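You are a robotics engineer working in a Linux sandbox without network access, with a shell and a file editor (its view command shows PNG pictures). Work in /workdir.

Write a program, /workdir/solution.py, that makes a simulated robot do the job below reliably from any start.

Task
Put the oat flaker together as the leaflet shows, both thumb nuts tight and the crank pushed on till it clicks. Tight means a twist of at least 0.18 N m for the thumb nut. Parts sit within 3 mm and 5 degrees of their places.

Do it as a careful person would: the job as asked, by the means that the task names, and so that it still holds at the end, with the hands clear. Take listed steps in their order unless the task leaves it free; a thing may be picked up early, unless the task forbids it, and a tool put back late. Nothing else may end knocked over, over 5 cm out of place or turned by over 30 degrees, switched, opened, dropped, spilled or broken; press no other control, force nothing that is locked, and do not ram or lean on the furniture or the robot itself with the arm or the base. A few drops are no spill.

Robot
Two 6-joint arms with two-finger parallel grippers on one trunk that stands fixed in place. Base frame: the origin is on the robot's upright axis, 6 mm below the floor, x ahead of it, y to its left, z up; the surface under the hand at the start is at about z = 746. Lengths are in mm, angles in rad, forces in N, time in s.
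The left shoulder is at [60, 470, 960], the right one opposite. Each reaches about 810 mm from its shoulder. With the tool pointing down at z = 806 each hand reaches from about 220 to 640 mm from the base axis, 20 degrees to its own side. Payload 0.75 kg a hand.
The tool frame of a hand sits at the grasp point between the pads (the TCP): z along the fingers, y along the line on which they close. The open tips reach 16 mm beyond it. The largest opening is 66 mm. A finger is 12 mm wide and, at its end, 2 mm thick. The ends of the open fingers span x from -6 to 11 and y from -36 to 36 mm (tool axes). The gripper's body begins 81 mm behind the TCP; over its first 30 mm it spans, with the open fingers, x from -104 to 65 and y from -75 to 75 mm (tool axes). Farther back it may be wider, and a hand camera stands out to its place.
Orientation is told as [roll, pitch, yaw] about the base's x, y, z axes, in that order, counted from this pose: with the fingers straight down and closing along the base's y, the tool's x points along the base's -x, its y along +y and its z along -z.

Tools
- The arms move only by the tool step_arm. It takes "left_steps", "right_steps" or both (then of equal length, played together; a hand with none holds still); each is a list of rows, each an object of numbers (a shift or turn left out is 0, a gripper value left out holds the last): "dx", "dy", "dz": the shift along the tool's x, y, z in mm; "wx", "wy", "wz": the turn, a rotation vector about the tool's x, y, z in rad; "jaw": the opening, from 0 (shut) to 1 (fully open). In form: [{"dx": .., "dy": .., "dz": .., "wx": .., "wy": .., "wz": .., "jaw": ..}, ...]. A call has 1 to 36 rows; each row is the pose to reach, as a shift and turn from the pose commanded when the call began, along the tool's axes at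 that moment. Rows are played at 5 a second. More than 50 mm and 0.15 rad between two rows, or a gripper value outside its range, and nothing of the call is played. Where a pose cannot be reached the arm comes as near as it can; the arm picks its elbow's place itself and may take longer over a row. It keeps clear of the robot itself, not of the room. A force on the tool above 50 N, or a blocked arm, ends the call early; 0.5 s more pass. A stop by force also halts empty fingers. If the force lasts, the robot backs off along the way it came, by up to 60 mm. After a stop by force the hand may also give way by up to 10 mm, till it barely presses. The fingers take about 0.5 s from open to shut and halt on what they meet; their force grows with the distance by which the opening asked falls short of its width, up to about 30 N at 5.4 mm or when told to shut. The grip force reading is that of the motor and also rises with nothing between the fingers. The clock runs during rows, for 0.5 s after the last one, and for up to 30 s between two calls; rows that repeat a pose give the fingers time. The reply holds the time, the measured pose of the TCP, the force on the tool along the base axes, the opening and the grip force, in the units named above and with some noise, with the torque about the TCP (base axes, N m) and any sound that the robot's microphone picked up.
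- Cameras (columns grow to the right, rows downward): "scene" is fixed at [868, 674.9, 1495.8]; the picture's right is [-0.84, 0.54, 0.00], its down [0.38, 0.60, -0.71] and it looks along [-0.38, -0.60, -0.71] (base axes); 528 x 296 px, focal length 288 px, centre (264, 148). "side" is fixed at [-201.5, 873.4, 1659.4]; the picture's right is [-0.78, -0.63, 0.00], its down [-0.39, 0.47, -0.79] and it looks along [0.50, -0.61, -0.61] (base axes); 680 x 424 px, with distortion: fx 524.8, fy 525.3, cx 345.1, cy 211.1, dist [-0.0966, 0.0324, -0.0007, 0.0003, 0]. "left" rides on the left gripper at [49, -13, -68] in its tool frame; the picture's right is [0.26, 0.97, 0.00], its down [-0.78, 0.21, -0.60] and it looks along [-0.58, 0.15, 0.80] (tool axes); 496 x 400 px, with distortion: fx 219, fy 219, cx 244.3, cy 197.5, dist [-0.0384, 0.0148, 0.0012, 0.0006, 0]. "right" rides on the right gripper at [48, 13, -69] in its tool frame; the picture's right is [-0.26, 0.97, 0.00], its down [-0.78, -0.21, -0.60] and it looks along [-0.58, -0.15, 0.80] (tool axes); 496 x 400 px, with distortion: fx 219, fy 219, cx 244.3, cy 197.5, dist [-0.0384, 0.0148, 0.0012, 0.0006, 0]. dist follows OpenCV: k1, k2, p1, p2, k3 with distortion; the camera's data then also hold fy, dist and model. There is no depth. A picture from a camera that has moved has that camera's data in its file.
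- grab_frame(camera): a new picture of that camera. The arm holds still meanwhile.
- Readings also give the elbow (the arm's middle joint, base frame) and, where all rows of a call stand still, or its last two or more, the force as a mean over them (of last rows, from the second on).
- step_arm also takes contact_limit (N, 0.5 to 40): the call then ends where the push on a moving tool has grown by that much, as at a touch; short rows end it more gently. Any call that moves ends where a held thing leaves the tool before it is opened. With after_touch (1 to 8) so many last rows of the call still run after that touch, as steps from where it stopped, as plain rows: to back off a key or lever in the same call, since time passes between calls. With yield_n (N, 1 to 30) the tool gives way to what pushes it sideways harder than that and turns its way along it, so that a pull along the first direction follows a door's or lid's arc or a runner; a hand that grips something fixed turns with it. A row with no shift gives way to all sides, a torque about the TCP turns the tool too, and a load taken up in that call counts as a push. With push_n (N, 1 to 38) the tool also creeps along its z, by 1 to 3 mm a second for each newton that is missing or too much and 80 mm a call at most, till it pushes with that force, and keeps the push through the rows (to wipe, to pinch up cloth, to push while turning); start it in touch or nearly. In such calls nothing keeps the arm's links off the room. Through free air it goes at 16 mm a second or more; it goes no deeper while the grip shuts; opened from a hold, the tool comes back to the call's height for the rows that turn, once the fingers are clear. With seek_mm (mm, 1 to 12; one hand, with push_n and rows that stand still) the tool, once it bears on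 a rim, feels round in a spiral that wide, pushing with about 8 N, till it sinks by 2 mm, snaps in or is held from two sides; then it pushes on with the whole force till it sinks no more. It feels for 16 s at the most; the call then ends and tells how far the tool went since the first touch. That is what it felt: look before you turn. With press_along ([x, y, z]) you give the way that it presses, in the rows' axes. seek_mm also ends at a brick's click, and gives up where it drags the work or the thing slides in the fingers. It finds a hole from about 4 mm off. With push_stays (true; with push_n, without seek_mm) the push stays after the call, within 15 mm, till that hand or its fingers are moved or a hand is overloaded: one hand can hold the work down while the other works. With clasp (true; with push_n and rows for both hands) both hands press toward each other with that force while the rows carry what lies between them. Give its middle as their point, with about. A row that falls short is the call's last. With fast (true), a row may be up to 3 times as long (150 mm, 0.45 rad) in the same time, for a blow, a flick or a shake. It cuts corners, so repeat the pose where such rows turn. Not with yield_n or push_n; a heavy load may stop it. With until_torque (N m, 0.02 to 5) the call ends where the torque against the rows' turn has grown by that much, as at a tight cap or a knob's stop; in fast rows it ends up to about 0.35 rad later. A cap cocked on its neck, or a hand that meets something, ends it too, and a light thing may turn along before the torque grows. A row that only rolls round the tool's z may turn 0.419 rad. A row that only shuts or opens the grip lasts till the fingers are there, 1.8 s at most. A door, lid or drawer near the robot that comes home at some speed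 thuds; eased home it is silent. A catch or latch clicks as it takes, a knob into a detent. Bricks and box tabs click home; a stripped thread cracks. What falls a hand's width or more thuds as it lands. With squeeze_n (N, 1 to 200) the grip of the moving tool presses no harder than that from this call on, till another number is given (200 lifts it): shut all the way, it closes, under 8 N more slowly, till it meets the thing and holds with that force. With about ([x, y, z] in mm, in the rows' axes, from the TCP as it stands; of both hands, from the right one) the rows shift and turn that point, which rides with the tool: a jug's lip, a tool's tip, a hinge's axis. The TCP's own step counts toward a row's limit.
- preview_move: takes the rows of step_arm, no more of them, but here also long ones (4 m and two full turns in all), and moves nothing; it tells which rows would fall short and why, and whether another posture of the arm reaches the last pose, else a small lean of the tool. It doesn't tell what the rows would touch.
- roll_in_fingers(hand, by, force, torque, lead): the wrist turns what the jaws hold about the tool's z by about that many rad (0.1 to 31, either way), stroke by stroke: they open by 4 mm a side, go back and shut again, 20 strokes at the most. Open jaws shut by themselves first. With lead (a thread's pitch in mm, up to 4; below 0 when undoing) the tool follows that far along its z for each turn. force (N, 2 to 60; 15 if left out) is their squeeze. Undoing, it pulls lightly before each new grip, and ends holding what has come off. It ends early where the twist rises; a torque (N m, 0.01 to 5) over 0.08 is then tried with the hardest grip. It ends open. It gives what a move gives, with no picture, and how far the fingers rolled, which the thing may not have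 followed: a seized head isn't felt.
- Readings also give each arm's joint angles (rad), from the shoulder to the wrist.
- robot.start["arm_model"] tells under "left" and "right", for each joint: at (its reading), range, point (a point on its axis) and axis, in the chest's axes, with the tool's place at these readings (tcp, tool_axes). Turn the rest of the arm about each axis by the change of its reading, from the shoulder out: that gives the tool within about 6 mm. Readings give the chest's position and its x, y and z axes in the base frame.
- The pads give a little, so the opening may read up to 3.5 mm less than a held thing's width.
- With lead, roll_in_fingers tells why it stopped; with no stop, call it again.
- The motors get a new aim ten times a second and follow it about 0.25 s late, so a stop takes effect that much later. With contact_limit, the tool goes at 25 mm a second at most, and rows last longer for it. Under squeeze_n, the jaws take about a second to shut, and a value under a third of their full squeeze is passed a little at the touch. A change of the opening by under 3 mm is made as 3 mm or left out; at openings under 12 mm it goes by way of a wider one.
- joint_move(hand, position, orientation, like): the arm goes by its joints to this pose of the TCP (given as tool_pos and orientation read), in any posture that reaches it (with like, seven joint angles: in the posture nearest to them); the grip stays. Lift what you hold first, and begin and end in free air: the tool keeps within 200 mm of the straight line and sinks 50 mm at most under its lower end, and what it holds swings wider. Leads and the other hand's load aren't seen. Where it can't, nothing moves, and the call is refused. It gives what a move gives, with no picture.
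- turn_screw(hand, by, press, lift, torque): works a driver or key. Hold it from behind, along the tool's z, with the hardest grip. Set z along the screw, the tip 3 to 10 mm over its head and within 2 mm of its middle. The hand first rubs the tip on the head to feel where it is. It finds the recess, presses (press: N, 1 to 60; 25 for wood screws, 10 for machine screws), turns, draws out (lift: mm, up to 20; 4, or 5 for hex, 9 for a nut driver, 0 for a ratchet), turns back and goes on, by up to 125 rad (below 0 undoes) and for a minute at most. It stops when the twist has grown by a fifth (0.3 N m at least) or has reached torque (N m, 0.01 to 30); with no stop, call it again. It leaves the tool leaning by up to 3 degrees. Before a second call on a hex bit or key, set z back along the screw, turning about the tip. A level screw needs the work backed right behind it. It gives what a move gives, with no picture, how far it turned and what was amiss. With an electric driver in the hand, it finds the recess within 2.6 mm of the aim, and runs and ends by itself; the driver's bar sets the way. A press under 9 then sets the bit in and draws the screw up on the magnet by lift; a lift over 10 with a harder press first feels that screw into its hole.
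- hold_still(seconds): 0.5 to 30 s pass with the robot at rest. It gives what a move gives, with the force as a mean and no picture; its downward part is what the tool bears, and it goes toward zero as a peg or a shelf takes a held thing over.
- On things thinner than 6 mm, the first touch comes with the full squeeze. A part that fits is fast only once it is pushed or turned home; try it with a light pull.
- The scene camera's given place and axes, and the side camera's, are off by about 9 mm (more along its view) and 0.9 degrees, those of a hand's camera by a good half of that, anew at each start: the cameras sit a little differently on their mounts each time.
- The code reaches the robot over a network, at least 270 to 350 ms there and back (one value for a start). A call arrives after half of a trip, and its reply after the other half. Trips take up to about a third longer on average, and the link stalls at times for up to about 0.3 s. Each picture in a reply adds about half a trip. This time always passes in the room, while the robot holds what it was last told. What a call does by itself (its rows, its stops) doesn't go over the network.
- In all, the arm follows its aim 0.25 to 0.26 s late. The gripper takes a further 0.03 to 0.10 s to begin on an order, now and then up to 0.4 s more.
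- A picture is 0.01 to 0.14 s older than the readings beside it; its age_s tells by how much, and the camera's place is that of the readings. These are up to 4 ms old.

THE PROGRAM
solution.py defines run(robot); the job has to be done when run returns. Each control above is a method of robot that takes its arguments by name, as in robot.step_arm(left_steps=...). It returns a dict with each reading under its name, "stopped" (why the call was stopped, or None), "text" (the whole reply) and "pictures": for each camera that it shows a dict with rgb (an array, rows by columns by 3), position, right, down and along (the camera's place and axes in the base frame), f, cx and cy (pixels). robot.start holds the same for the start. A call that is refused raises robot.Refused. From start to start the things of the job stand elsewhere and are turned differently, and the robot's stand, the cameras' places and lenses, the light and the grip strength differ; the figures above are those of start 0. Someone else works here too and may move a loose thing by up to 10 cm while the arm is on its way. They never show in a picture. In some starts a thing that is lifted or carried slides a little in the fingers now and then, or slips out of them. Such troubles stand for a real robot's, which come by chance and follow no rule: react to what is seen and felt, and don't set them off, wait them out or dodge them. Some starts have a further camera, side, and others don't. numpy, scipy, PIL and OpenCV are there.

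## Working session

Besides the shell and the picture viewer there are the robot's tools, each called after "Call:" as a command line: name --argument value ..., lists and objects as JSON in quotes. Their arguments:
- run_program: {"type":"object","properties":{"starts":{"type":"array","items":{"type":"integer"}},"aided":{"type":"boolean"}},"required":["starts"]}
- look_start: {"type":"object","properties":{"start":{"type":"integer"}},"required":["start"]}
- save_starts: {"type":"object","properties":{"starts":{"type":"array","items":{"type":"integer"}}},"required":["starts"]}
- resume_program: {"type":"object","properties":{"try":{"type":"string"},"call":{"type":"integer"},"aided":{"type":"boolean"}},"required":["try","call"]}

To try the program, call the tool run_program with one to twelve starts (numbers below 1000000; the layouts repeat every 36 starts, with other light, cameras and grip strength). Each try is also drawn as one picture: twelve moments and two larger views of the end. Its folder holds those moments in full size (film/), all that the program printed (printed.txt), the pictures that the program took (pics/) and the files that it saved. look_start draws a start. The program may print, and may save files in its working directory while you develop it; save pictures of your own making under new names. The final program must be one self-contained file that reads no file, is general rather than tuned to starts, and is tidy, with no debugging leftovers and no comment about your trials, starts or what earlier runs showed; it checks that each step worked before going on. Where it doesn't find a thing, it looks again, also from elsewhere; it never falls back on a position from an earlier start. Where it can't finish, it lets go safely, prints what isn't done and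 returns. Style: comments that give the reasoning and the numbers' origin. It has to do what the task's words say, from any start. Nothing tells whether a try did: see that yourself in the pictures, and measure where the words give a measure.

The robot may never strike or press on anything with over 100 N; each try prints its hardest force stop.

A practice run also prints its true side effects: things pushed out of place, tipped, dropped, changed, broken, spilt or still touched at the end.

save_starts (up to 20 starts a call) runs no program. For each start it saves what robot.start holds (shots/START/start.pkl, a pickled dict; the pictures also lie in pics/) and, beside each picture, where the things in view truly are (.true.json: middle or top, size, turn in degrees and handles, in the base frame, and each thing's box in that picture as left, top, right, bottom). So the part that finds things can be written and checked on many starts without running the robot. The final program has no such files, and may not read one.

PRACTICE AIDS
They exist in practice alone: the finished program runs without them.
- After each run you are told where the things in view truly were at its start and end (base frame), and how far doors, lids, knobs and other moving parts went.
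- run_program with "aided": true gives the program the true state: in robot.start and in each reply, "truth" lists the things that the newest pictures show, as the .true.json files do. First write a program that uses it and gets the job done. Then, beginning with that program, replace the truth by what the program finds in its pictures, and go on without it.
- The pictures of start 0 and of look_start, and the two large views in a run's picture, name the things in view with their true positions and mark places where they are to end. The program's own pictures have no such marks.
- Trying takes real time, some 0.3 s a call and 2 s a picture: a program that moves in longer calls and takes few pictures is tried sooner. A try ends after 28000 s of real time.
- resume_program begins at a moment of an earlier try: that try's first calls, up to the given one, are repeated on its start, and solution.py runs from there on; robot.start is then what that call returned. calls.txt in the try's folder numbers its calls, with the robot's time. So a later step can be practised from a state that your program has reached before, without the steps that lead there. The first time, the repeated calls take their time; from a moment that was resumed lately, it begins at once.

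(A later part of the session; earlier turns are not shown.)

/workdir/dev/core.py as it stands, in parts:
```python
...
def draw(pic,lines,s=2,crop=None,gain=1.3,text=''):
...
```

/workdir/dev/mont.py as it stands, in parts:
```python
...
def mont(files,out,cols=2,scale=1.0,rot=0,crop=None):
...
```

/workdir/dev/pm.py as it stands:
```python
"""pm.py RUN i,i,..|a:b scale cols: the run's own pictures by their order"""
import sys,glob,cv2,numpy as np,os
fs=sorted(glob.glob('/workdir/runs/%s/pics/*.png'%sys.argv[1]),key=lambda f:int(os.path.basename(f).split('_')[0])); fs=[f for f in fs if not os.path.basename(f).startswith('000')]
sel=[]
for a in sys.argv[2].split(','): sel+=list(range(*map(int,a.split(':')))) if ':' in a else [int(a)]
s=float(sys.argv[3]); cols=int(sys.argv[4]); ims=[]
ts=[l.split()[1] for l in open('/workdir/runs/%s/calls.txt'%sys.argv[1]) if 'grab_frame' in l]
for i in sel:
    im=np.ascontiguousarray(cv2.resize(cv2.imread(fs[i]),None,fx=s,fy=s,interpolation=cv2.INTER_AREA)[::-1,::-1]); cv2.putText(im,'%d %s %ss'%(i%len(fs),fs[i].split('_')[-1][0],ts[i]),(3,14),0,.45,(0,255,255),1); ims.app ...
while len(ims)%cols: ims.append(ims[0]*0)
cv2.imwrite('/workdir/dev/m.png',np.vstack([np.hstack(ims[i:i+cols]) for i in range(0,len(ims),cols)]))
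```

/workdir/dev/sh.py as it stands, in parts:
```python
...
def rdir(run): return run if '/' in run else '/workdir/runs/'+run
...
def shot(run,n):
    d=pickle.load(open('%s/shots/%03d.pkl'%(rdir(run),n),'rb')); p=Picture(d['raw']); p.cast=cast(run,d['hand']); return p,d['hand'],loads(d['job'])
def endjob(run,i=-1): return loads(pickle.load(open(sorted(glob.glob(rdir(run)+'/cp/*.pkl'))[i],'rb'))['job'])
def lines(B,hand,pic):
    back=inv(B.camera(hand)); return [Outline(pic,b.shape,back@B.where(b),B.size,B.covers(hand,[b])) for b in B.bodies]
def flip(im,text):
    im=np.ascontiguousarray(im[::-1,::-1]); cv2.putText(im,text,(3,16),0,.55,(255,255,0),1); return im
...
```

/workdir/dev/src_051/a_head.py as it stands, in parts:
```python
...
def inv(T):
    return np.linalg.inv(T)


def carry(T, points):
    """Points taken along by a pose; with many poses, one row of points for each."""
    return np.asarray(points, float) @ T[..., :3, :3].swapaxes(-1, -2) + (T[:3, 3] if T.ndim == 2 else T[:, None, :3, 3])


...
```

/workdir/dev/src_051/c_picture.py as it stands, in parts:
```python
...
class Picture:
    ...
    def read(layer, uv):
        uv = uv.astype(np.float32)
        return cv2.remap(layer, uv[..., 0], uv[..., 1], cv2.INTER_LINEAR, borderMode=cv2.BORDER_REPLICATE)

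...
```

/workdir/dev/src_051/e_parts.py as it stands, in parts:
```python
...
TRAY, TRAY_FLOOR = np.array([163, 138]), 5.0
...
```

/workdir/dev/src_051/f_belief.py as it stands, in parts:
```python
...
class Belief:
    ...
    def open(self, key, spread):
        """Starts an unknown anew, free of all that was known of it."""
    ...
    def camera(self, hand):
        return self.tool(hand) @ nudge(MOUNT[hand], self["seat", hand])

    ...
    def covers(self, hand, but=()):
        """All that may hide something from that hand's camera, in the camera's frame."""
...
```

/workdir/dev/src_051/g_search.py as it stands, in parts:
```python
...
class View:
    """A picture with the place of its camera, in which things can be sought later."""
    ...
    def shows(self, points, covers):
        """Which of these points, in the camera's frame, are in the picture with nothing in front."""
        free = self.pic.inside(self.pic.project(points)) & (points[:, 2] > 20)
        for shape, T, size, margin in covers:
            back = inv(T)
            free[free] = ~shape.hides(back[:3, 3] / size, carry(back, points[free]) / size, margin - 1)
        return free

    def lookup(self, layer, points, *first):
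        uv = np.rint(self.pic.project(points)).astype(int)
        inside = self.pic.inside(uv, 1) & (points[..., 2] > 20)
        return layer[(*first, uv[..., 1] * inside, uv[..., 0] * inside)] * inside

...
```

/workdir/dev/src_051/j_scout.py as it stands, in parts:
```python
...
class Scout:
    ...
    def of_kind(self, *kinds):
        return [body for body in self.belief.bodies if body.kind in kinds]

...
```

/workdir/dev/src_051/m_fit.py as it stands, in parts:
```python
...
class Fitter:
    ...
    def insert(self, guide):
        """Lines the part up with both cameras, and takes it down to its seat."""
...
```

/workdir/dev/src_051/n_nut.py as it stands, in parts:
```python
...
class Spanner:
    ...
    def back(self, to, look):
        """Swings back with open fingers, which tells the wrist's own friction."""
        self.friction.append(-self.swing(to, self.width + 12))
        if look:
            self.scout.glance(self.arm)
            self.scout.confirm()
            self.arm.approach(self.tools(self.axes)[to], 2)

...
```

```bash
cd /workdir && awk '$4=="grab_frame"{i++} $2>835 && $2<925 {printf "%s:%s:%s%s ", $1,$2,substr($4,1,4),($4=="grab_frame"?"#"i-1:"")}' runs/051_start1019/calls.txt; a=$(awk '$4=="grab_frame"{i++; if($2>840){print i-1; exit}}' runs/051_start1019/calls.txt); python dev/pm.py 051_start1019 $((a)):$((a+8)) .7 4; cat src/k_plan.py
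```

```text
344:839.0:step 345:841.3:step 346:843.4:step 347:846.6:step 348:846.9:grab#95 349:852.3:step 350:852.6:grab#96 351:855.6:step 352:856.0:grab#97 353:858.6:step 354:860.2:step 355:861.9:step 356:863.1:step 357:864.7:step 358:868.0:step 359:870.1:join 360:871.4:step 361:871.7:grab#98 362:874.9:step 363:875.3:grab#99 364:878.0:step 365:879.2:step 366:880.5:step 367:886.7:step 368:888.4:step 369:891.7:step 370:897.9:step 371:898.2:grab#100 372:901.2:step 373:901.6:grab#101 374:904.3:step 375:906.1:step 376:908.8:step 377:909.2:grab#102 378:916.3:step 379:917.5:join 380:922.6:step 381:924.2:step 382:924.5:grab#103 

# ---------------------------------------------------------------- choosing a grip

LIFT = 45  # clears the pegs and holders on the trays
# Where a part may be pinched: the point between the pads, the line on which they close, the
# width there, and what it costs beside the best place.  The dearest are for parts that have fallen over.
PINCHES = {
    "side": [((0, 0, 76), Y, 18, 0), ((46, 0, 105), Y, 18, 6), ((46, 0, 50), Y, 18, 6), ((46, 0, 100), X, 18.2, 6)],
    "nut": [((0, 0, 12), X, 25, 0), ((0, 0, 15), X, 25, 2)],
    "block": [((0, 0, 11), Y, 18, 0), ((0, 0, 15), Y, 18, 1), ((29, 0, 14), Y, 18, 5), ((0, 0, 4.5), Y, 18, 5),
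              ((0, 4.5, 9.8), Z, BLOCK_HIGH, 5)],
    "clamp": [((0, 0, 10), Y, 18, 0), ((0, 0, 13), Y, 18, 1.5), ((24, 0, 11), Y, 18, 4), ((0, 4.5, 8), Z, CLAMP_HIGH, 5)],
    "plate": [((0, y, 8.5), X, 53.8, y / 70) for y in (0, 30, 55)] + [((21.9, 0, 8.5), X, 10.8, 2.5)],
    "cup": [((0, 0, 44), X, 55, 0), ((26, 0, 44), X, 3, .8)], "brush": [((0, 0, 66), X, 15, 0)],
    "long roller": [((0, -1, 0), X, 34, 0)], "short roller": [((0, 0, 0), X, 34, 0)],
    "hopper": [((46.6, 0, 76), X, 3, 0)], "lid": [((0, 0, 31), X, 24, 0)],
    # a little aslant and shallow, one finger passes over the crank's arm, so that the hand can lean well outward
    "crank": [((-a / 9, y, 0), rot(a * DEG * Y) @ Z, 21.6, 0) for a in (12, -12) for y in (-6, -7.5)]
    + [((0, -5.5, 0), Z, 21.6, 0), ((0, -36, -72), Z, 21.6, 3)],
}
# Parts that the hand can't turn from face to face are let go aslant and tip the rest of the way:
# by so many degrees, some less than would balance them on their edge.
TIPS = {"block": 36, "clamp": 38, "nut": 22}


def grips_for(kind, size):
    """All ways of holding a kind of part: the tool's pose in the part's frame, the width and the cost."""
    found, part = [], (SHAPES[kind], np.eye(4), size)
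    for point, axis, width, cost in PINCHES[kind]:
        first = Y if axis[2] else -Z
        # the wall of a hollow can only be reached from above its rim
        wall = width < 12
        leans = np.arange(-45, 46, 7.5) if wall else np.arange(-180, 180, 7.5)
        for lean, sign in itertools.product(leans * DEG, (1, -1)):
            z = rot(lean * axis) @ first
            R = np.c_[np.cross(sign * axis, z), sign * axis, z]
            G = pose(np.multiply(point, size) - R @ PAD, R)
            shapes = Room.hand_shapes(width * size + 6)[2 * wall:]
            if all(apart(shape, (G @ T)[None], 1, *part, 5)[0] > margin + .5 for shape, T, margin in shapes):
                # seen end on, the brush is only a ragged tuft
                end_on = kind == "brush" and abs(unit(carry(G, (48, 0, -70)) - carry(G, PAD))[2]) > .94
                # leaning far, the finger inside a narrow hole may wedge
                wedging = wall * width * max(0, abs(lean) - 30 * DEG)
                found.append((G, width * size, cost + 2.5 * end_on + wedging))
    return found


def withdrawn(tools, distance):
    """Tool poses drawn back and up, in the plane between the fingers."""
    y, z = tools[..., :3, 1], tools[..., :3, 2]
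    back = tools.copy()
    back[..., :3, 3] += distance * unit(Z - y[..., 2:] * y - z)
    return back


class Stop:
    """A place where a part is taken up or set down, with the cost of each grip there for each hand.

    `poses` are the part's equivalent poses, `lift` is its straight way out and `spare` how much
    wider than the part the fingers open.  Closing fingers turn a loose part square to themselves,
    so the hand may come askew by one of the `twists`.  Room is checked only for grips that a plan
    would use.  `then` is the stop at which a part that was let go here comes to rest.
    """

    def __init__(self, planner, poses, lift, spare, twists=(0 * Z,)):
        self.planner, self.poses, self.lift, self.spare, self.then = planner, poses, lift, spare, self
        square = poses[None] @ planner.grips[:, None] @ pose(PAD)
        self.tools = np.tile(square, (1, len(twists), 1, 1))
        self.tools[..., :3, :3] = np.concatenate([rot(twist) @ square[..., :3, :3] for twist in twists], 1)
        self.tools = self.tools @ pose(-PAD)
        skews = np.repeat(np.linalg.norm(twists, axis=1), len(poses))
        self.spans = planner.widths[:, None] + 16 * skews
        down = -self.tools[..., 2, 2]
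        fit = down > .25
        self.costs = np.full((2,) + down.shape, np.inf)
        self.checked = np.zeros(self.costs.shape, bool)
        for cost, hand in zip(self.costs, HANDS):
            # upright is steadiest
            cost[fit] = strain(hand, self.way(self.tools[fit]), planner.slack).max(0) + 1.5 * (1 - down[fit])
            cost += planner.tolls[:, None] / 2 + skews / (8 * DEG)
        for hand, T in planner.room.barred:
            near = np.linalg.norm(self.tools[..., :3, 3] - T[:3, 3], axis=-1) < np.linalg.norm(lift) + 30
            self.costs[HANDS.index(hand)] += 4 * near * (self.tools[..., :3, 2] @ T[:3, 2] > math.cos(12 * DEG))
        # fingers that close across a tray's rim may lift the tray
        depths = planner.scout.straddle(self.tools[fit], self.spans[fit] + 30)
        self.costs[:, fit] += np.interp(depths, (0, 3, 12), (0, 2, 4))

    def way(self, tools):
        lifts = [np.pad(t * self.lift[:, None], ((0, 1), (3, 0))) for t in (0, .5, 1)]
        return np.array([tools + lift for lift in lifts] + [withdrawn(tools, 25), withdrawn(tools, 55)])

    def check(self, side, grip):
        """Adds the cost of tight room to that grip's best poses; says if there was any left to check."""
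        costs, checked, planner = self.costs[side, grip], self.checked[side, grip], self.planner
        if checked[costs.argmin()] or costs.min() == np.inf:
            return False
        some = [i for i in np.argsort(costs) if np.isfinite(costs[i]) and not checked[i]][:6]
        tools = self.way(self.tools[grip, some]).reshape(-1, 4, 4)
        opening = min(66, self.spans[grip, some].max() + self.spare)
        any_gap = planner.room.clearance(HANDS[side], tools, opening, but=[planner.body], cap=3, alone=True)
        loose_gap = planner.room.beside(tools, opening, planner.neighbours, 12)
        any_gap, loose_gap = (g.reshape(-1, len(some)).min(0) for g in (any_gap, loose_gap))
        tight = .25 * (3 - any_gap) ** 1.5 + 2.5 * (1 - loose_gap / 12) ** 2
        costs[some] += np.where(any_gap > -.5 - 2 * planner.slack, tight, np.inf)
        checked[some] = True
        return True


class Planner:
    """Finds the hand and grip that take a part to its seat, if need be by way of spots on the table.

    For a part that is held there is only the grip it has.  Then, and if `bold`, the limits are taken less strictly.
    """

    REGRIP = 3.0  # the cost of setting a part down and taking it anew

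    def __init__(self, scout, body, bold=False):
        self.scout, self.room, self.body, self.size = scout, scout.room, body, scout.belief.size
        self.slack = bold or bool(body.hand)
        grips = [(inv(body.T), scout.belief.jaws[body.hand], 0)] if body.hand else grips_for(body.kind, self.size)
        self.grips, self.widths, self.tolls = (np.array(column) for column in zip(*grips))
        self.neighbours = [(b.shape, b.T, self.size) for b in scout.loose if b is not body]

    def stop_at(self, T, twists=(0 * Z,), lift=LIFT * Z, spare=10):
        return Stop(self, turned(T, *SYMMETRY[self.body.kind]), lift, spare, twists)

    def twists(self):
        """A light bar turns readily on the table.  If need be any part is turned, or tipped toward a shoulder."""
        skews = (0, 8, -8, 16, -16, 24, -24) if self.slack or self.body.kind in ("block", "clamp") else (0,)
        tips = [a * unit(np.cross(self.body.T[:3, 3] - SHOULDER[hand], Z)) for hand in HANDS for a in (10, 20)]
        return [(a * Z + tip) * DEG for a in skews[:1 + 6 * SYMMETRY[self.body.kind][1]] for tip in [0] + tips * self.slack]

    def seat(self, step):
        stop = Stop(self, *step.ends(self.scout), 4)
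        if step.kind == "crank":
            # the right hand pushes it by its hub, leaning away from the plate, and the left holds against that
            unfit = (self.grips[:, 2, 3] < -40) | (self.grips[:, 1, 2] < .3)
            stop.costs[HANDS.index("left")] = stop.costs[:, unfit] = np.inf
        return stop

    def spots(self, any_face):
        """Free places on the table before the base, where both arms reach, and on the trays."""
        body, scout, found = self.body, self.scout, []
        points = carry(self.room.frame, [(-140, y, 0) for y in (0, 50, -50, 100, -100)]
                       + [(x, y, 0) for x in (-120, -40, 40) for y in (240, -240)]
                       + [(x, y, 0) for x in (-80, 0, 40) for y in (-270, -310)] * (body.kind == "crank"))
        points[:, 2] = scout.floor_under(points)
        for point, (rest, yaws) in itertools.product(points, square_rests(body.kind, self.size)[:None if any_face else 1]):
            for yaw in np.arange(0, yaws[-1] + .01, 30 * DEG):
                T = level(point, yaw) @ rest
                # a tray's floor is always near, so shifts tell the room from its rim and holders
                if self.room.free(body.shape, T, [body] + scout.trays) > 12 and all(
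                        self.room.free(body.shape, shifted(T, 11 * way), [body], 2) > 1 for way in circle(Z, 4)):
                    found.append(self.stop_at(T))
                    if any_face and body.kind in TIPS:
                        found += [self.aslant(found[-1], sign * TIPS[body.kind] * DEG) for sign in (1, -1)]
        return found

    def aslant(self, spot, angle):
        """The stop from which the part tips onto that spot."""
        T, hull = spot.poses[0], self.body.shape.hull * self.size
        U = tipped(T, carry(T, self.body.shape.middle), angle * T[:3, 0])
        stop = self.stop_at(shifted(U, (carry(T, hull)[:, 2].min() - carry(U, hull)[:, 2].min() + 2) * Z), spare=4)
        stop.then = spot
        stop.costs += 2
        return stop

    @classmethod
    def cheapest(cls, start, spots, goal):
        """The cost and the legs (from, to, hand's number, grip) of the best way, as far as costs are known."""
        holding, ways = start.costs.min(2), []
        putting, taking = (np.array([stop.costs.min(2) for stop in stops]) for stops in (spots, [s.then for s in spots]))
        came, best = [], (np.inf, [])
        for _ in range(4 if spots else 1):
            total = holding + goal.costs.min(2)
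            if total.min() < best[0]:
                grip, to, legs = np.unravel_index(total.argmin(), total.shape), goal, []
                for taken_at, put_with in zip(came[::-1], ways[::-1]):
                    legs.insert(0, (spots[taken_at[grip]].then, to, *grip))
                    to, grip = spots[taken_at[grip]], np.unravel_index(put_with[taken_at[grip]], total.shape)
                best = total.min(), [(start, to, *grip)] + legs
            if spots:
                put = (holding + putting).reshape(len(spots), -1)
                taken = taking + put.min(1)[:, None, None] + cls.REGRIP
                ways.append(put.argmin(1))
                came.append(taken.argmin(0))
                holding = taken.min(0)
        return best

    def first_leg(self, step):
        """The first move on the cheapest way of a part that lies in the room."""
        goal, spots = self.seat(step), []
        lift = goal.lift if step.near(self.scout, self.body.T) else LIFT * Z
        start = self.stop_at(self.body.T, self.twists(), 7 * Z if step.threads(self.scout, self.body.T) else lift)
        while True:
            cost, legs = self.cheapest(start, spots, goal)
            if any(stop.check(side, grip) for *ends, side, grip in legs for stop in ends):
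                continue
            if cost > self.REGRIP + .5 and not spots and (spots := self.spots(not upright(self.body.kind, self.body.T))):
                continue
            if not legs:
                return None
            _, to, side, grip = legs[0]
            best = grip, start.costs[side, grip].argmin()
            return Leg(cost, self.body, HANDS[side], start.tools[best], self.grips[grip], self.widths[grip],
                       start.spans[best], start.lift, None if to is goal else to.poses[0])

    def best_pose(self, stops):
        """The easiest pose at any of these stops for the part that is held; None if there is none."""
        side = HANDS.index(self.body.hand)
        while stops:
            stop = min(stops, key=lambda s: s.costs[side, 0].min())
            if not stop.check(side, 0):
                costs = stop.costs[side, 0]
                return stop.poses[costs.argmin()] if costs.min() < np.inf else None
        return None


# `tool` is where the hand takes the part, `span` how wide that is to the open fingers, `grip`
# how it then holds it, and `spot` None if it goes to its seat.
Leg = collections.namedtuple("Leg", "cost body hand tool grip width span lift spot")
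```

View /workdir/dev/m.png

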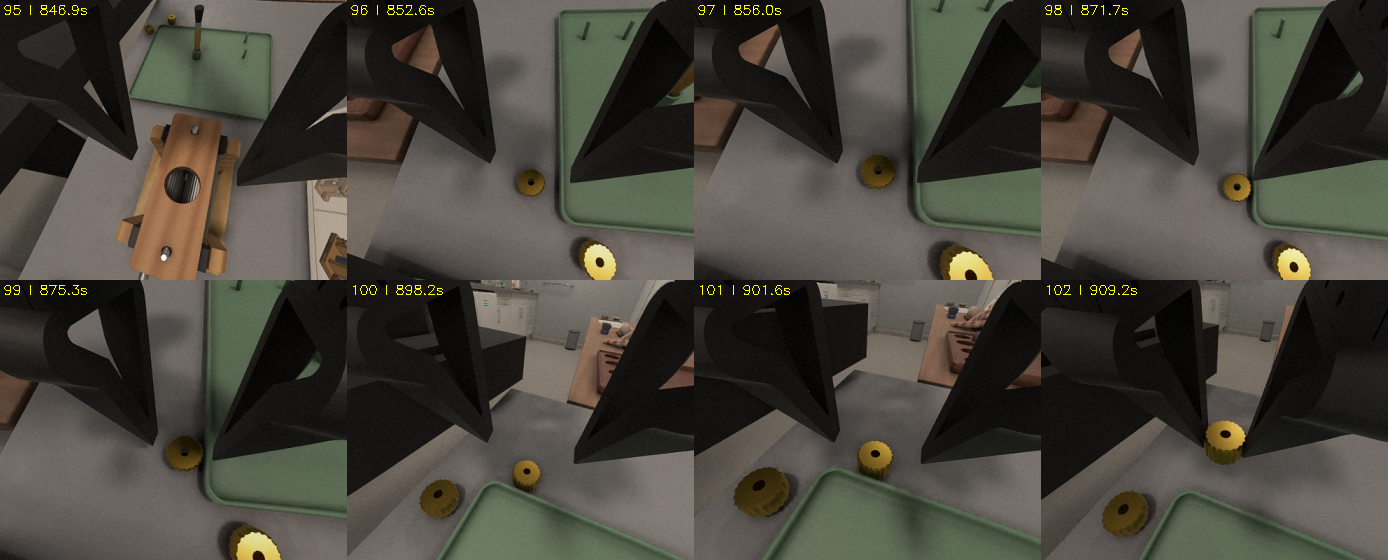

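```bash
cd /workdir && python dev/pm.py 051_start1018 -12:0 .55 6; grep -n "base" src/e_parts.py | head; grep -n -A8 '^def base\|"base":' src/e_parts.py | head -40; grep -nE "^(PAD|TIP_NEAR|TRAY|BASE)" src/*.py; cat src/n_nut.py
```

```text
20:def base_shape():
91:    "base": base_shape(), "side": side_shape(), "block": block_shape(), "crank": crank_shape(),
20:def base_shape():
21-    s = Shape(2).prism(oblong(*BASE), X, Y, -17.8, 0).box((-75, 75), (-100, 100), (-BASE_HIGH, 0))
22-    for y in (ROD_Y, -ROD_Y):
23-        groove = [np.array([u, v + y, 0]) for u, v in oblong(55.7, 9.77)]
24-        for a, b in zip(groove, groove[1:] + groove[:1]):
25-            s.line(a, b, Z, unit(np.cross(Z, b - a)), hole=1)
26-        s.lathe([(2.8, 0), (2.8, ROD_TOP - 1)], y * Y).ring(y * Y + ROD_TOP * Z, 2.1)
27-    s.lathe([(10.3, 0), (10.3, 21.7)], SOCKET).ring(SOCKET + 21.7 * Z, 10.3).ring(SOCKET + 21.7 * Z, 7.4, hole=1)
28-    return s.ring(0 * Z, 26.4, hole=1)
--
91:    "base": base_shape(), "side": side_shape(), "block": block_shape(), "crank": crank_shape(),
92-    "clamp": slab_shape(36.5, 9, CLAMP_HIGH, [(0, 3.57, 1)]), "hopper": hopper_shape(), "lid": lid_shape(),
93-    "plate": slab_shape(26.9, 74.9, PLATE_HIGH, [(0, 16.85, 2), (ROD_Y, 3.8, 1), (-ROD_Y, 3.8, 1)]),
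94-    "long roller": roller_shape(91.4), "short roller": roller_shape(67.4),
95-    "nut": Shape(1).lathe([(7.8, 0), (7.8, 5)]).lathe([(12.5, 5), (12.5, 18)]).ring(5 * Z, 12.5, -Z)
96-    .ring(18 * Z, 12.5).ring(18 * Z, 3.05, hole=1).ring(0 * Z, 7.8, -Z).ring(0 * Z, 3.05, -Z, hole=1),
97-    "cup": Shape().lathe([(24, 0), (27.9, 52)]).ring(0 * Z, 24, -Z).ring(52 * Z, 27.9).ring(52 * Z, 24.8, hole=2),
98-    "brush": Shape().lathe([(6.5, 0), (6.5, 22), (7.8, 45), (7, 78), (7, 90), (10, 115)])
99-    .ring(115 * Z, 10).ring(0 * Z, 6.5, -Z).band(78, 7).band(90, 7),
src/e_parts.py:12:BASE, BASE_HIGH = np.array([75, 100]), 24.0
src/e_parts.py:13:TRAY, TRAY_FLOOR = np.array([163, 138]), 5.0
src/e_parts.py:170:PAD = np.array([3.2, 0, 11])  # the middle of what grips: the fingers touch near their tips


# ---------------------------------------------------------------- the thumb nuts

class Spanner:
    """Runs a nut down its rod and tightens it, in strokes about the rod.

    Mostly the rod is too far off for an upright hand, so the hand leans and swings round it.
    With the full squeeze, a tight nut may turn the whole flaker on the table.  So the nut is run
    down with a light squeeze, at which the pads slip by 0.3 N m, and tightened in very short strokes.
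    """

    TIGHT = .18  # N m
    FEWEST, MOST = 4.7, 8.0  # the turns that a thread may take

    def __init__(self, fitter, step):
        self.fitter, self.scout, self.belief, self.step, self.body = fitter, fitter.scout, fitter.belief, step, step.body
        tilts = np.arange(0, 61, 7.5) * DEG
        sweeps = [(self.sweep(arm, tilt), tilt, arm) for arm in fitter.arms.values() for tilt in tilts]
        self.axes, self.tilt, self.arm = max(sweeps, key=lambda s: len(s[0]) * (1 - s[1] / 3))
        if len(self.axes) < 5:
            raise NoWay(f"no hand can turn the {step.name}")
        self.width, self.friction = 25 * self.belief.size, []
        self.at = self.middle = len(self.axes) // 2

    @property
    def height(self):
        return max(0.0, THREAD - self.step.turns)

    def tools(self, axes, sink=0.0):
        head = carry(self.step.place(self.scout), (self.height + 12 * self.belief.size - sink) * Z)
        return np.array([pose(head - R @ PAD, R) for R in axes])

    def sweep(self, arm, tilt):
        """The tool's axes, 10 degrees apart, along the longest clockwise stroke with that lean."""
        heading = arm.heading(self.body.T[:3, 3])
        axes = np.array([leaning(heading - a * DEG, tilt) for a in range(-140, 141, 10)])
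        tools, middle = self.tools(axes), len(axes) // 2
        fine = (strain(arm.hand, tools) < 2.2) & np.isfinite(strain(arm.hand, withdrawn(tools[middle], 55)))
        # where the wrist is nearly straight, or a joint at the end of its range, the arm would have to flip over
        fine &= np.abs(np.gradient(joints_for(arm.hand, tools), axis=0)).max(1) < .4
        if fine.any():
            fine[fine] = arm.room.clearance(arm.hand, tools[fine], 40, but=[self.body, self.scout.base], alone=True) > 1
        first, last = middle - np.argmin(np.r_[fine[middle::-1], 0]), middle + np.argmin(np.r_[fine[middle:], 0])
        return axes[first + 1:last]

    def swing(self, to, opening, sink=0.0):
        """Sets the fingers and swings the hand; gives the torque on it about the rod, as the last joint feels it."""
        arm, marks = self.arm, np.linspace(self.at, to, abs(to - self.at) + 1).round().astype(int)
        path = arm.path_through(self.tools(self.axes[marks], sink))
        if path is None:
            raise NoWay(f"the {arm.hand} arm can't swing round the {self.step.name}")
        wait, arm.opening, self.at = 2 * (opening != arm.opening), opening, to
        reply = arm.follow(path, 20, free=bool(opening), rest=1, wait=wait)
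        if not opening and abs(arm.width - self.width) > 5:
            raise Trouble(f"the fingers have lost the {self.step.name}")
        return -(reply[arm.hand + "_moment"] @ arm.tool[:3, 2]) / math.cos(self.tilt)

    def back(self, to, look):
        """Swings back with open fingers, which tells the wrist's own friction."""
        self.friction.append(-self.swing(to, self.width + 12))
        if look:
            self.scout.glance(self.arm)
            self.scout.confirm()
            self.arm.approach(self.tools(self.axes)[to], 2)

    def turn(self, to, squeeze):
        """Turns the nut and gives the twist that is felt.  At first a light push helps the thread to take."""
        turns, self.arm.squeeze = (to - self.at) / 36, squeeze
        self.belief.jolt(self.scout.flaker, (.5, .5, .05, .0005, .0005, .006))
        twist = self.swing(to, 0, 2 if self.height > 3 else .3) - np.mean(self.friction)
        self.step.turns += turns
        LOG('STROKE', 'turns %.2f twist %.2f friction %.2f' % (self.step.turns, twist, self.friction[-1]), squeeze)
        return twist

    def run_down(self, snug):
        """Turns lightly till that twist is felt three times running, or the thread must be used up."""
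        last, twists = len(self.axes) - 1, [0, 0, 0]
        while self.step.turns < self.MOST and min(twists[-3:]) < snug:
            # pads that slip a long way roll off the nut, so near the end the strokes are short
            short = self.step.turns + last / 36 > self.FEWEST
            self.back(self.middle - 2 if short else 0, len(self.friction) % 5 == 0)
            twists.append(self.turn(self.middle + 2 if short else last, Arm.LIGHT) * short)

    def tighten(self):
        """Says whether the twist was felt, or was seen to turn the flaker, which takes over 0.3 N m.

        A leaning hand's reading is off by up to 0.3 N m, so it only counts for much once the thread is used up.
        """
        twists, yaw = [], yaw_of(self.scout.base.T)
        doubt = .3 * math.tan(self.tilt) * (self.step.turns < self.MOST)
        self.back(self.middle, True)
        # the nut has twelve flats, so of three strokes begun 10 degrees apart one holds best
        for begin in (1, -1, 0) * 3:
            twists.append(self.turn(self.at + 1, Arm.FULL))
            self.belief.jolt(self.scout.flaker, (2, 2, .05, .0005, .0005, .06))
            self.back(self.middle + begin, True)
            felt = np.mean(sorted(twists)[-2:]) - doubt
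            if yaw - yaw_of(self.scout.base.T) > 3 * DEG or len(twists) > 3 and felt > self.TIGHT + .14:
                return True
        return felt > self.TIGHT + .03

    def run(self):
        """Says whether the nut is known to be tight."""
        arm = self.arm
        self.fitter.arms[OTHER[arm.hand]].park()
        arm.opening = self.width + 12
        arm.travel(withdrawn(self.tools(self.axes)[self.middle], 30))
        self.scout.glance(arm)
        self.scout.confirm()
        arm.slide(self.tools(self.axes)[self.middle], 6)
        try:
            for snug in (.08, np.inf):
                self.run_down(snug)
                if tight := self.tighten():
                    break
        finally:
            arm.squeeze = Arm.FULL
        arm.withdraw()
        self.belief.jolt(self.scout.flaker, (2, 2, .05, .0005, .0005, .04))
        return tight
```

View /workdir/dev/m.png

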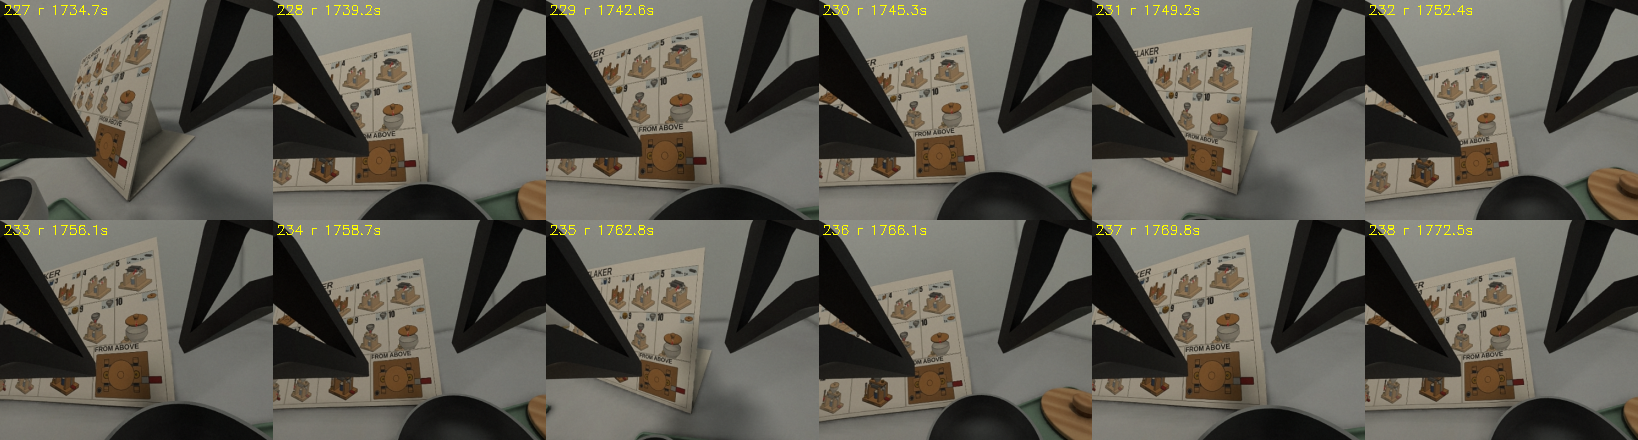

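```bash
cd /workdir && sed -n '/^def tray_shape/,/^$/p' src/e_parts.py; cat > dev/t57.py <<'E'
import sys; sys.path.insert(0,'/workdir/dev')
from sh import *
import re
ims=[]
for run in ('035_start11','038_start48','046_start66'):
    L=open(rdir(run)+'/log.txt').read()
    for m in list(re.finditer('TAKE nut',L))[:2]:
        n=int(re.search(r'PIC (\d+)',L[m.end():])[1]); pic,hand,job=shot(run,n)
        ims.append(flip(draw(pic,lines(job.belief,hand,pic),1),'%s %d size %.3f'%(run,n,job.belief.size)))
mont(ims,'/workdir/dev/m.png',3)
# where do real parts lie, seen from the base?
far=[]
for d in sorted(glob.glob('/workdir/runs/0[34][5-8]_*/cp')):
    try: j=endjob(os.path.dirname(d),0)
    except Exception: continue
    for b in j.scout.loose:
        p=carry(inv(j.room.frame)@b.T,b.shape.middle)
        if p[0]>135: far.append((int(p[0]),int(p[1]),b.kind,d.split('start')[1][:-3]))
print(sorted(far)[::-1][:14])
E
python dev/t57.py
```

```text
def tray_shape(holders):
    a, b = TRAY
    s = Shape(4).prism([(a, 10 - b), (a, b - 10), (a - 10, b), (10 - a, b), (-a, b - 10), (-a, 10 - b),
                        (10 - a, -b), (a - 10, -b)], X, Y, 1, 10).box((-a, a), (-b, b), (0, TRAY_FLOOR))
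    for sign in (1, -1):
        s.box(((a - 6) * sign, a * sign), (-b, b), (0, 11)).box((-a, a), ((b - 6) * sign, b * sign), (0, 11))
    for x, y, r, h in holders:
        s.solid(np.array([x, y, 0]) + np.r_[r * circle(Z, 8), r * circle(Z, 8) + h * Z])
    return s

[(484, -87, 'block', '24'), (165, 415, 'nut', '35'), (164, 316, 'block', '37'), (164, 316, 'block', '1'), (164, 315, 'block', '73'), (160, 414, 'nut', '71'), (159, 444, 'nut', '64'), (159, 388, 'nut', '50'), (159, 312, 'block', '55'), (159, 278, 'block', '39'), (158, 419, 'block', '60'), (157, 312, 'block', '19'), (156, 446, 'nut', '49'), (155, 449, 'nut', '13')]
```

View /workdir/dev/m.png

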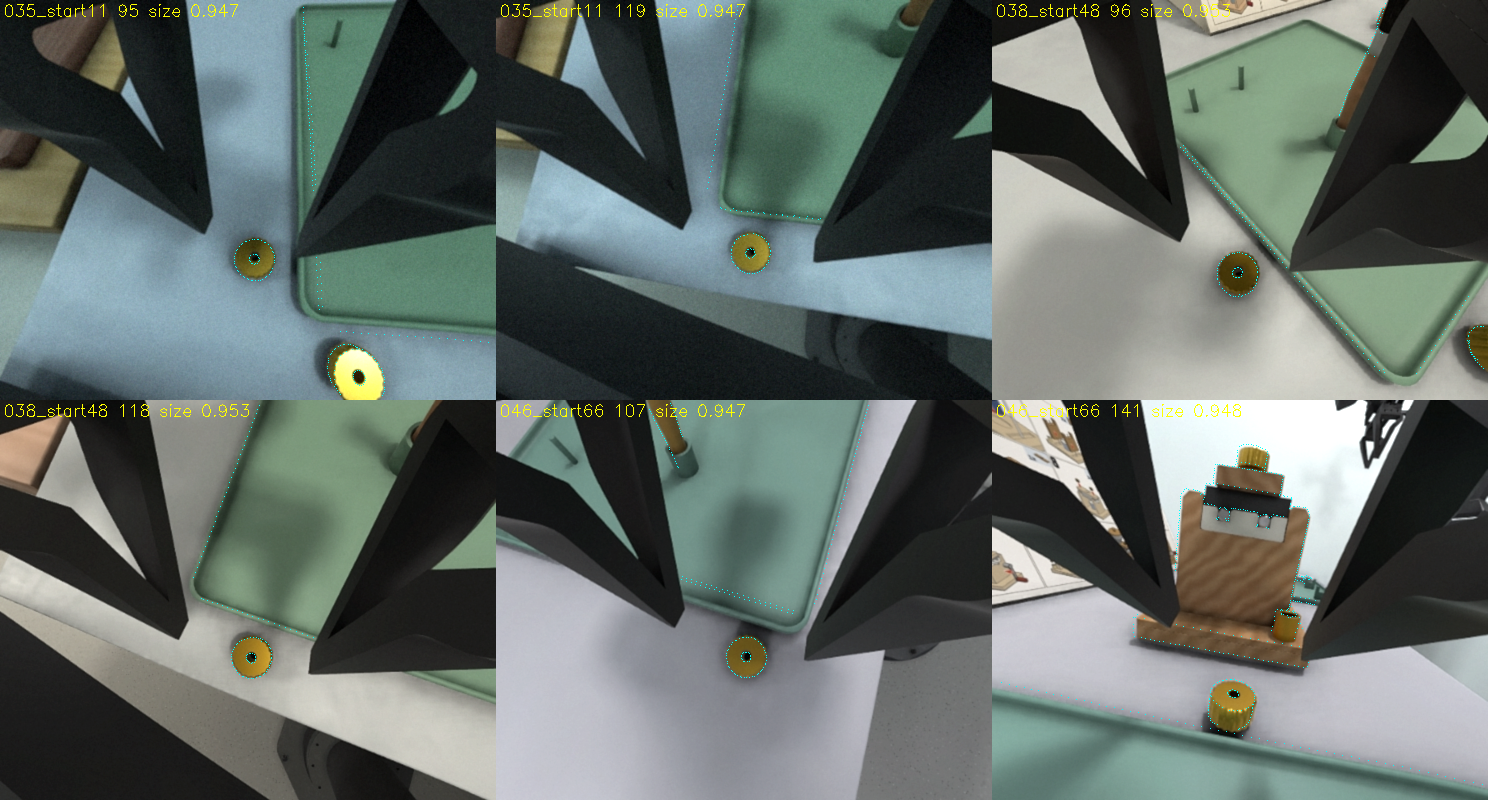

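```bash
cd /workdir && cat > dev/t58.py <<'E'
import sys; sys.path.insert(0,'/workdir/dev')
from sh import *
runs=[os.path.basename(os.path.dirname(d)) for p in ('038','045','046') for d in sorted(glob.glob('/workdir/runs/%s*/shots'%p))]
rows=[]
for run in runs:
    n_end=int([l for l in open(rdir(run)+'/log.txt').read().split('CHECKPOINT prepared')[0].split('\n') if ' PIC ' in l][-1].split()[3])
    J=endjob(run,0); bodies=J.belief.bodies; acc={}
    offs=np.arange(-22,22.1,.5)
    for n in range(5,n_end+1):
        pic,hand,job=shot(run,n); B=job.belief; B.bodies=bodies; v=View(B,hand,pic)
        for t in J.scout.of_kind(hand+' tray'):
            eye=carry(inv(t.T),v.camera[:3,3])
            for ax in (0,1):
                for sg in (1,-1):
                    e=TRAY[ax]*.98; z=9 if eye[ax]*sg<e else 2
                    P=np.zeros((25,len(offs),3)); P[...,ax]=sg*(e+offs); P[...,1-ax]=np.linspace(-110,110,25)[:,None]; P[...,2]=z
                    p=carry(v.back@t.T,P.reshape(-1,3)); s=v.shows(p,v.covers()).reshape(25,-1).all(1)&(np.linalg.norm(p,axis=1).reshape(25,-1).max(1)<400)
                    g=v.lookup(v.colour['green'],p).reshape(25,-1)
                    for r in g[s]:
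                        if r[:6].mean()>.7 and r[-6:].mean()<.2: acc.setdefault((hand,ax,sg),[]).append(e+offs[0]+.5*(r>.5).sum())
    m=lambda h,ax:(np.median(acc.get((h,ax,1),[np.nan]))+np.median(acc.get((h,ax,-1),[np.nan])))/2
    rows.append((J.belief.size,m('left',0),m('left',1),m('right',0),m('right',1)))
R=np.array(sorted(rows)); print(R[::3].T)
for c in range(1,5):
    ok=np.isfinite(R[:,c]); p=np.polyfit(R[ok,0]-1,R[ok,c],1); print(c,p,np.std(np.polyval(p,R[ok,0]-1)-R[ok,c]))
E
python dev/t58.py; grep -n "tray" src/e_parts.py src/f_belief.py src/l_steps.py src/o_crank.py; grep -n "TRAY" src/*.py | cut -c1-150
```

```text
[[  0.92   0.93   0.94   0.94   0.95   0.96   0.97   0.97   0.98   0.98   0.99   0.99]
 [   nan 152.74 155.24 155.74 156.99    nan 158.74 160.24 162.74 162.49 162.74 165.99]
 [128.49 130.24 132.24 131.49 132.74 135.49 134.49 136.74 138.24 138.24 137.99 139.99]
 [153.62 151.24 155.49 155.24 157.99 160.24    nan 160.99 162.99 161.49 163.49 165.24]
 [129.87 129.87 132.62 131.74 134.49 135.24    nan 136.87 138.99 137.74 138.74 140.99]]
1 [166.54 165.41] 0.8164438730773446
2 [145.86 140.51] 0.7205525538937538
3 [159.84 165.55] 1.0715997325307487
4 [137.18 140.74] 0.6451301140366544
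src/e_parts.py:79:def tray_shape(holders):
src/e_parts.py:90:SHAPES = {kind: shape.done(12 if "tray" in kind else 5) for kind, shape in {
src/e_parts.py:100:    "left tray": tray_shape([(-27, 22, 11, 27), (93.5, 40.5, 3, 36), (93.5, 100, 3, 36)]),
src/e_parts.py:101:    "right tray": tray_shape([(95, 72, 21, 20)] + [(x, y, 10, 24) for x in (-120, -46) for y in (-9, 99)]),
src/e_parts.py:119:# How a part lies when laid out (the crank flat, nuts also aslant on a tray's rim), and how
src/e_parts.py:13:TRAY, TRAY_FLOOR = np.array([163, 138]), 5.0
src/e_parts.py:80:    a, b = TRAY
src/e_parts.py:82:                        (10 - a, -b), (a - 10, -b)], X, Y, 1, 10).box((-a, a), (-b, b), (0, TRAY_FLOOR))
src/j_scout.py:45:        for body, half, high in [(tray, TRAY, TRAY_FLOOR) for tray in self.trays] + [(self.base, BASE, BASE_HIGH)]:
src/j_scout.py:189:        spots = spots_about(centre, (step * half,) * 2, step) + TRAY_FLOOR * Z
src/j_scout.py:197:        box = tuple(round(length * self.belief.size / step) for length in 2 * TRAY[::-1])
src/j_scout.py:250:        beyond = [(np.abs(carry(inv(tray.T), middle)[:2]) - TRAY * self.belief.size).max() for tray in self.trays]
```

```bash
cd /workdir && cat src/f_belief.py; sed -n 99,108p src/e_parts.py
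```

```text
# ---------------------------------------------------------------- what the robot knows

class Body:
    """A thing in the room.  T is its pose in the base frame or, while held, in that hand's tool frame."""

    def __init__(self, kind, T):
        self.kind, self.T, self.hand, self.fitted = kind, T, None, False
        self.shape = SHAPES[kind]


class Belief:
    """A Kalman filter over the arms' errors, the kit's size and the poses of all things.

    The readings are off by up to 30 mm at the fingers, but nearly all of that is a fixed zero
    error of each joint, plus its give under load and the camera's seat on the hand.  What is
    left ("play") is about 1.5 mrad a joint and changes as the arm travels.
    """

    PLAY = .0015
    # what a match can't tell better, however long its edges: blur and the shape's own error
    FLOOR = np.diag(np.array([.12, .12, .3, .0015, .0015, .001, .002]) ** 2)

    def __init__(self):
        self.slots, self.x, self.P, self.bodies = {}, np.zeros(0), np.zeros((0, 0)), []
        self.q = {hand: np.zeros(6) for hand in HANDS}
        self.jaws = dict.fromkeys(HANDS, 66.0)
        for hand in HANDS:
            self.open(("zero", hand), [.025, .025, .025, .04, .03, .04])
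            self.open(("give", hand), [0, .001, .002, .004, .004, 0])
            self.open(("play", hand), [self.PLAY] * 6)
            self.open(("seat", hand), [4, 4, 4, .006, .006, .006])
        self.open("size", [.03])
        self.x[self.slots["size"]] = .96

    def open(self, key, spread):
        """Starts an unknown anew, free of all that was known of it."""
        if key not in self.slots:
            n = len(self.x)
            self.slots[key] = slice(n, n + len(spread))
            self.x, self.P = np.pad(self.x, (0, len(spread))), np.pad(self.P, (0, len(spread)))
        s = self.slots[key]
        self.P[s], self.P[:, s] = 0, 0
        self.P[s, s] = np.diag(np.square(spread))

    def add(self, body, spread):
        if body not in self.bodies:
            self.bodies.append(body)
        self.open(body, spread)
        return body

    def loosen(self, key, spread):
        s = self.slots[key]
        self.P[s, s] += np.diag(np.square(spread))

    def jolt(self, bodies, spread):
        """These bodies may have moved as one, by a nudge of the first."""
        A = self.rows(*[(body, lever(body.T[:3, 3] - bodies[0].T[:3, 3]).T) for body in bodies])
        self.P += A.T * np.square(spread) @ A

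    def __getitem__(self, key):
        return self.x[self.slots[key]]

    def doubt(self, key):
        return np.sqrt(np.diag(self.P)[self.slots[key]])

    @property
    def size(self):
        return self["size"][0]

    def held(self, hand):
        return next((body for body in self.bodies if body.hand == hand), None)

    def moved(self, hand, q):
        """Takes new joint readings; the play is forgotten over about half a radian of travel."""
        keep, s = math.exp(-np.linalg.norm(q - self.q[hand]) / .5), self.slots["play", hand]
        self.x[s] *= keep
        self.P[s] *= keep
        self.P[:, s] *= keep
        self.loosen(("play", hand), [self.PLAY * math.sqrt(1 - keep * keep)] * 6)
        self.q[hand] = q

    def torques(self, hand, q):
        return weight_torques(hand, q, MASS[self.held(hand).kind] if self.held(hand) else 0)

    def error(self, hand, q):
        """The true joint angles less the read ones."""
        return self["zero", hand] + self["play", hand] + self["give", hand] * self.torques(hand, q)

    def rows(self, *terms):
        H = np.zeros((len(terms[0][1]), len(self.x)))
        for key, block in terms:
            H[:, self.slots[key]] += block
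        return H

    def tool(self, hand):
        return tool_at(hand, self.q[hand] + self.error(hand, self.q[hand]))

    def camera(self, hand):
        return self.tool(hand) @ nudge(MOUNT[hand], self["seat", hand])

    def where(self, body):
        return self.tool(body.hand) @ body.T if body.hand else body.T

    def tool_rows(self, hand):
        """How the tool's pose changes with the unknowns."""
        q = self.q[hand]
        J = jacobian(hand, q + self.error(hand, q))
        return self.rows((("zero", hand), J), (("play", hand), J), (("give", hand), J * self.torques(hand, q)))

    def riding_rows(self, hand, point, key=None):
        """The same for a point that rides on the tool and has an unknown nudge of its own there."""
        T = self.tool(hand)
        H = lever(point - T[:3, 3]) @ self.tool_rows(hand)
        return H if key is None else H + self.rows((key, both(T[:3, :3])))

    def body_rows(self, body):
        if body.hand:
            return self.riding_rows(body.hand, self.where(body)[:3, 3], body)
        return self.rows((body, np.eye(6)))

    def sight(self, hand, T, rows, sized=True):
        """A pose as that hand's camera has it, and how it and the size change with the unknowns."""
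        C = self.camera(hand)
        H = rows - lever(T[:3, 3] - C[:3, 3]) @ self.riding_rows(hand, C[:3, 3], ("seat", hand))
        return inv(C) @ T, np.r_[both(C[:3, :3].T) @ H, self.rows(("size", np.eye(1) * sized))]

    def learn(self, H, info, pull):
        """Takes in a measurement of H x, given as inverse covariance and gradient at the present mean."""
        PH = self.P @ H.T
        gain = PH @ np.linalg.inv(np.eye(len(H)) + info @ H @ PH)
        self.x += gain @ pull
        self.P -= gain @ info @ PH.T
        self.P = (self.P + self.P.T) / 2
        for body in self.bodies:
            body.T = nudge(body.T, self[body])
            self.x[self.slots[body]] = 0

    def accept(self, match, M, H, size):
        """Takes in a match of something that was expected at M with that size."""
        damp = np.linalg.inv(np.eye(7) + match.info @ self.FLOOR)
        miss = np.r_[gap(match.T, M), match.size - size]
        self.learn(H, damp @ match.info, damp @ (match.info @ miss + match.pull))

    def tie(self, body, T, hand, H, spread):
        """Gives a body a new pose that changes with the unknowns by H, and has some doubt of its own."""
        F = np.eye(len(self.x))
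        F[self.slots[body]] = H
        body.T, body.hand, self.P = T, hand, F @ self.P @ F.T
        self.loosen(body, spread)

    def release(self, body, spread):
        """Lets a held body stand in the room."""
        self.tie(body, self.where(body), None, self.body_rows(body), spread)

    def rest_on(self, body, T, support, spread):
        self.tie(body, T, None, lever(T[:3, 3] - support.T[:3, 3]) @ self.body_rows(support), spread)

    def covers(self, hand, but=()):
        """All that may hide something from that hand's camera, in the camera's frame."""
        back = inv(self.camera(hand))
        found = [(b.shape, back @ self.where(b), self.size, 1.0) for b in self.bodies if b not in but]
        found.append((DECK, back, 1, 4))
        for other in HANDS:
            T = back @ self.tool(other)
            found += [(FINGER, T @ finger_pose(sign, self.jaws[other]), 1, .6 if other == hand else 2.5)
                      for sign in (1, -1)]
            if other != hand:
                found.append((PALM, T, 1, 4))
        return found

    def match(self, hand, pic, body, extra=0.0, tries=4):
        """Looks for a body near where it is expected; `extra` is further doubt about its pose."""
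        M, H = self.sight(hand, self.where(body), self.body_rows(body))
        further = H[:, self.slots[body]] * extra
        P = H @ self.P @ H.T + further @ further.T + self.FLOOR
        return Match(pic, body.shape, M, self.size, P, self.covers(hand, [body]), tries)

    def take(self, hand, body, match):
        self.accept(match, *self.sight(hand, self.where(body), self.body_rows(body)), self.size)
    .ring(115 * Z, 10).ring(0 * Z, 6.5, -Z).band(78, 7).band(90, 7),
    "left tray": tray_shape([(-27, 22, 11, 27), (93.5, 40.5, 3, 36), (93.5, 100, 3, 36)]),
    "right tray": tray_shape([(95, 72, 21, 20)] + [(x, y, 10, 24) for x in (-120, -46) for y in (-9, 99)]),
}.items()}

# kg, from the volumes and materials
MASS = {"side": .12, "block": .03, "clamp": .03, "plate": .07, "nut": .05, "cup": .06, "brush": .015,
        "long roller": .3, "short roller": .3, "crank": .1, "hopper": .15, "lid": .07}
```

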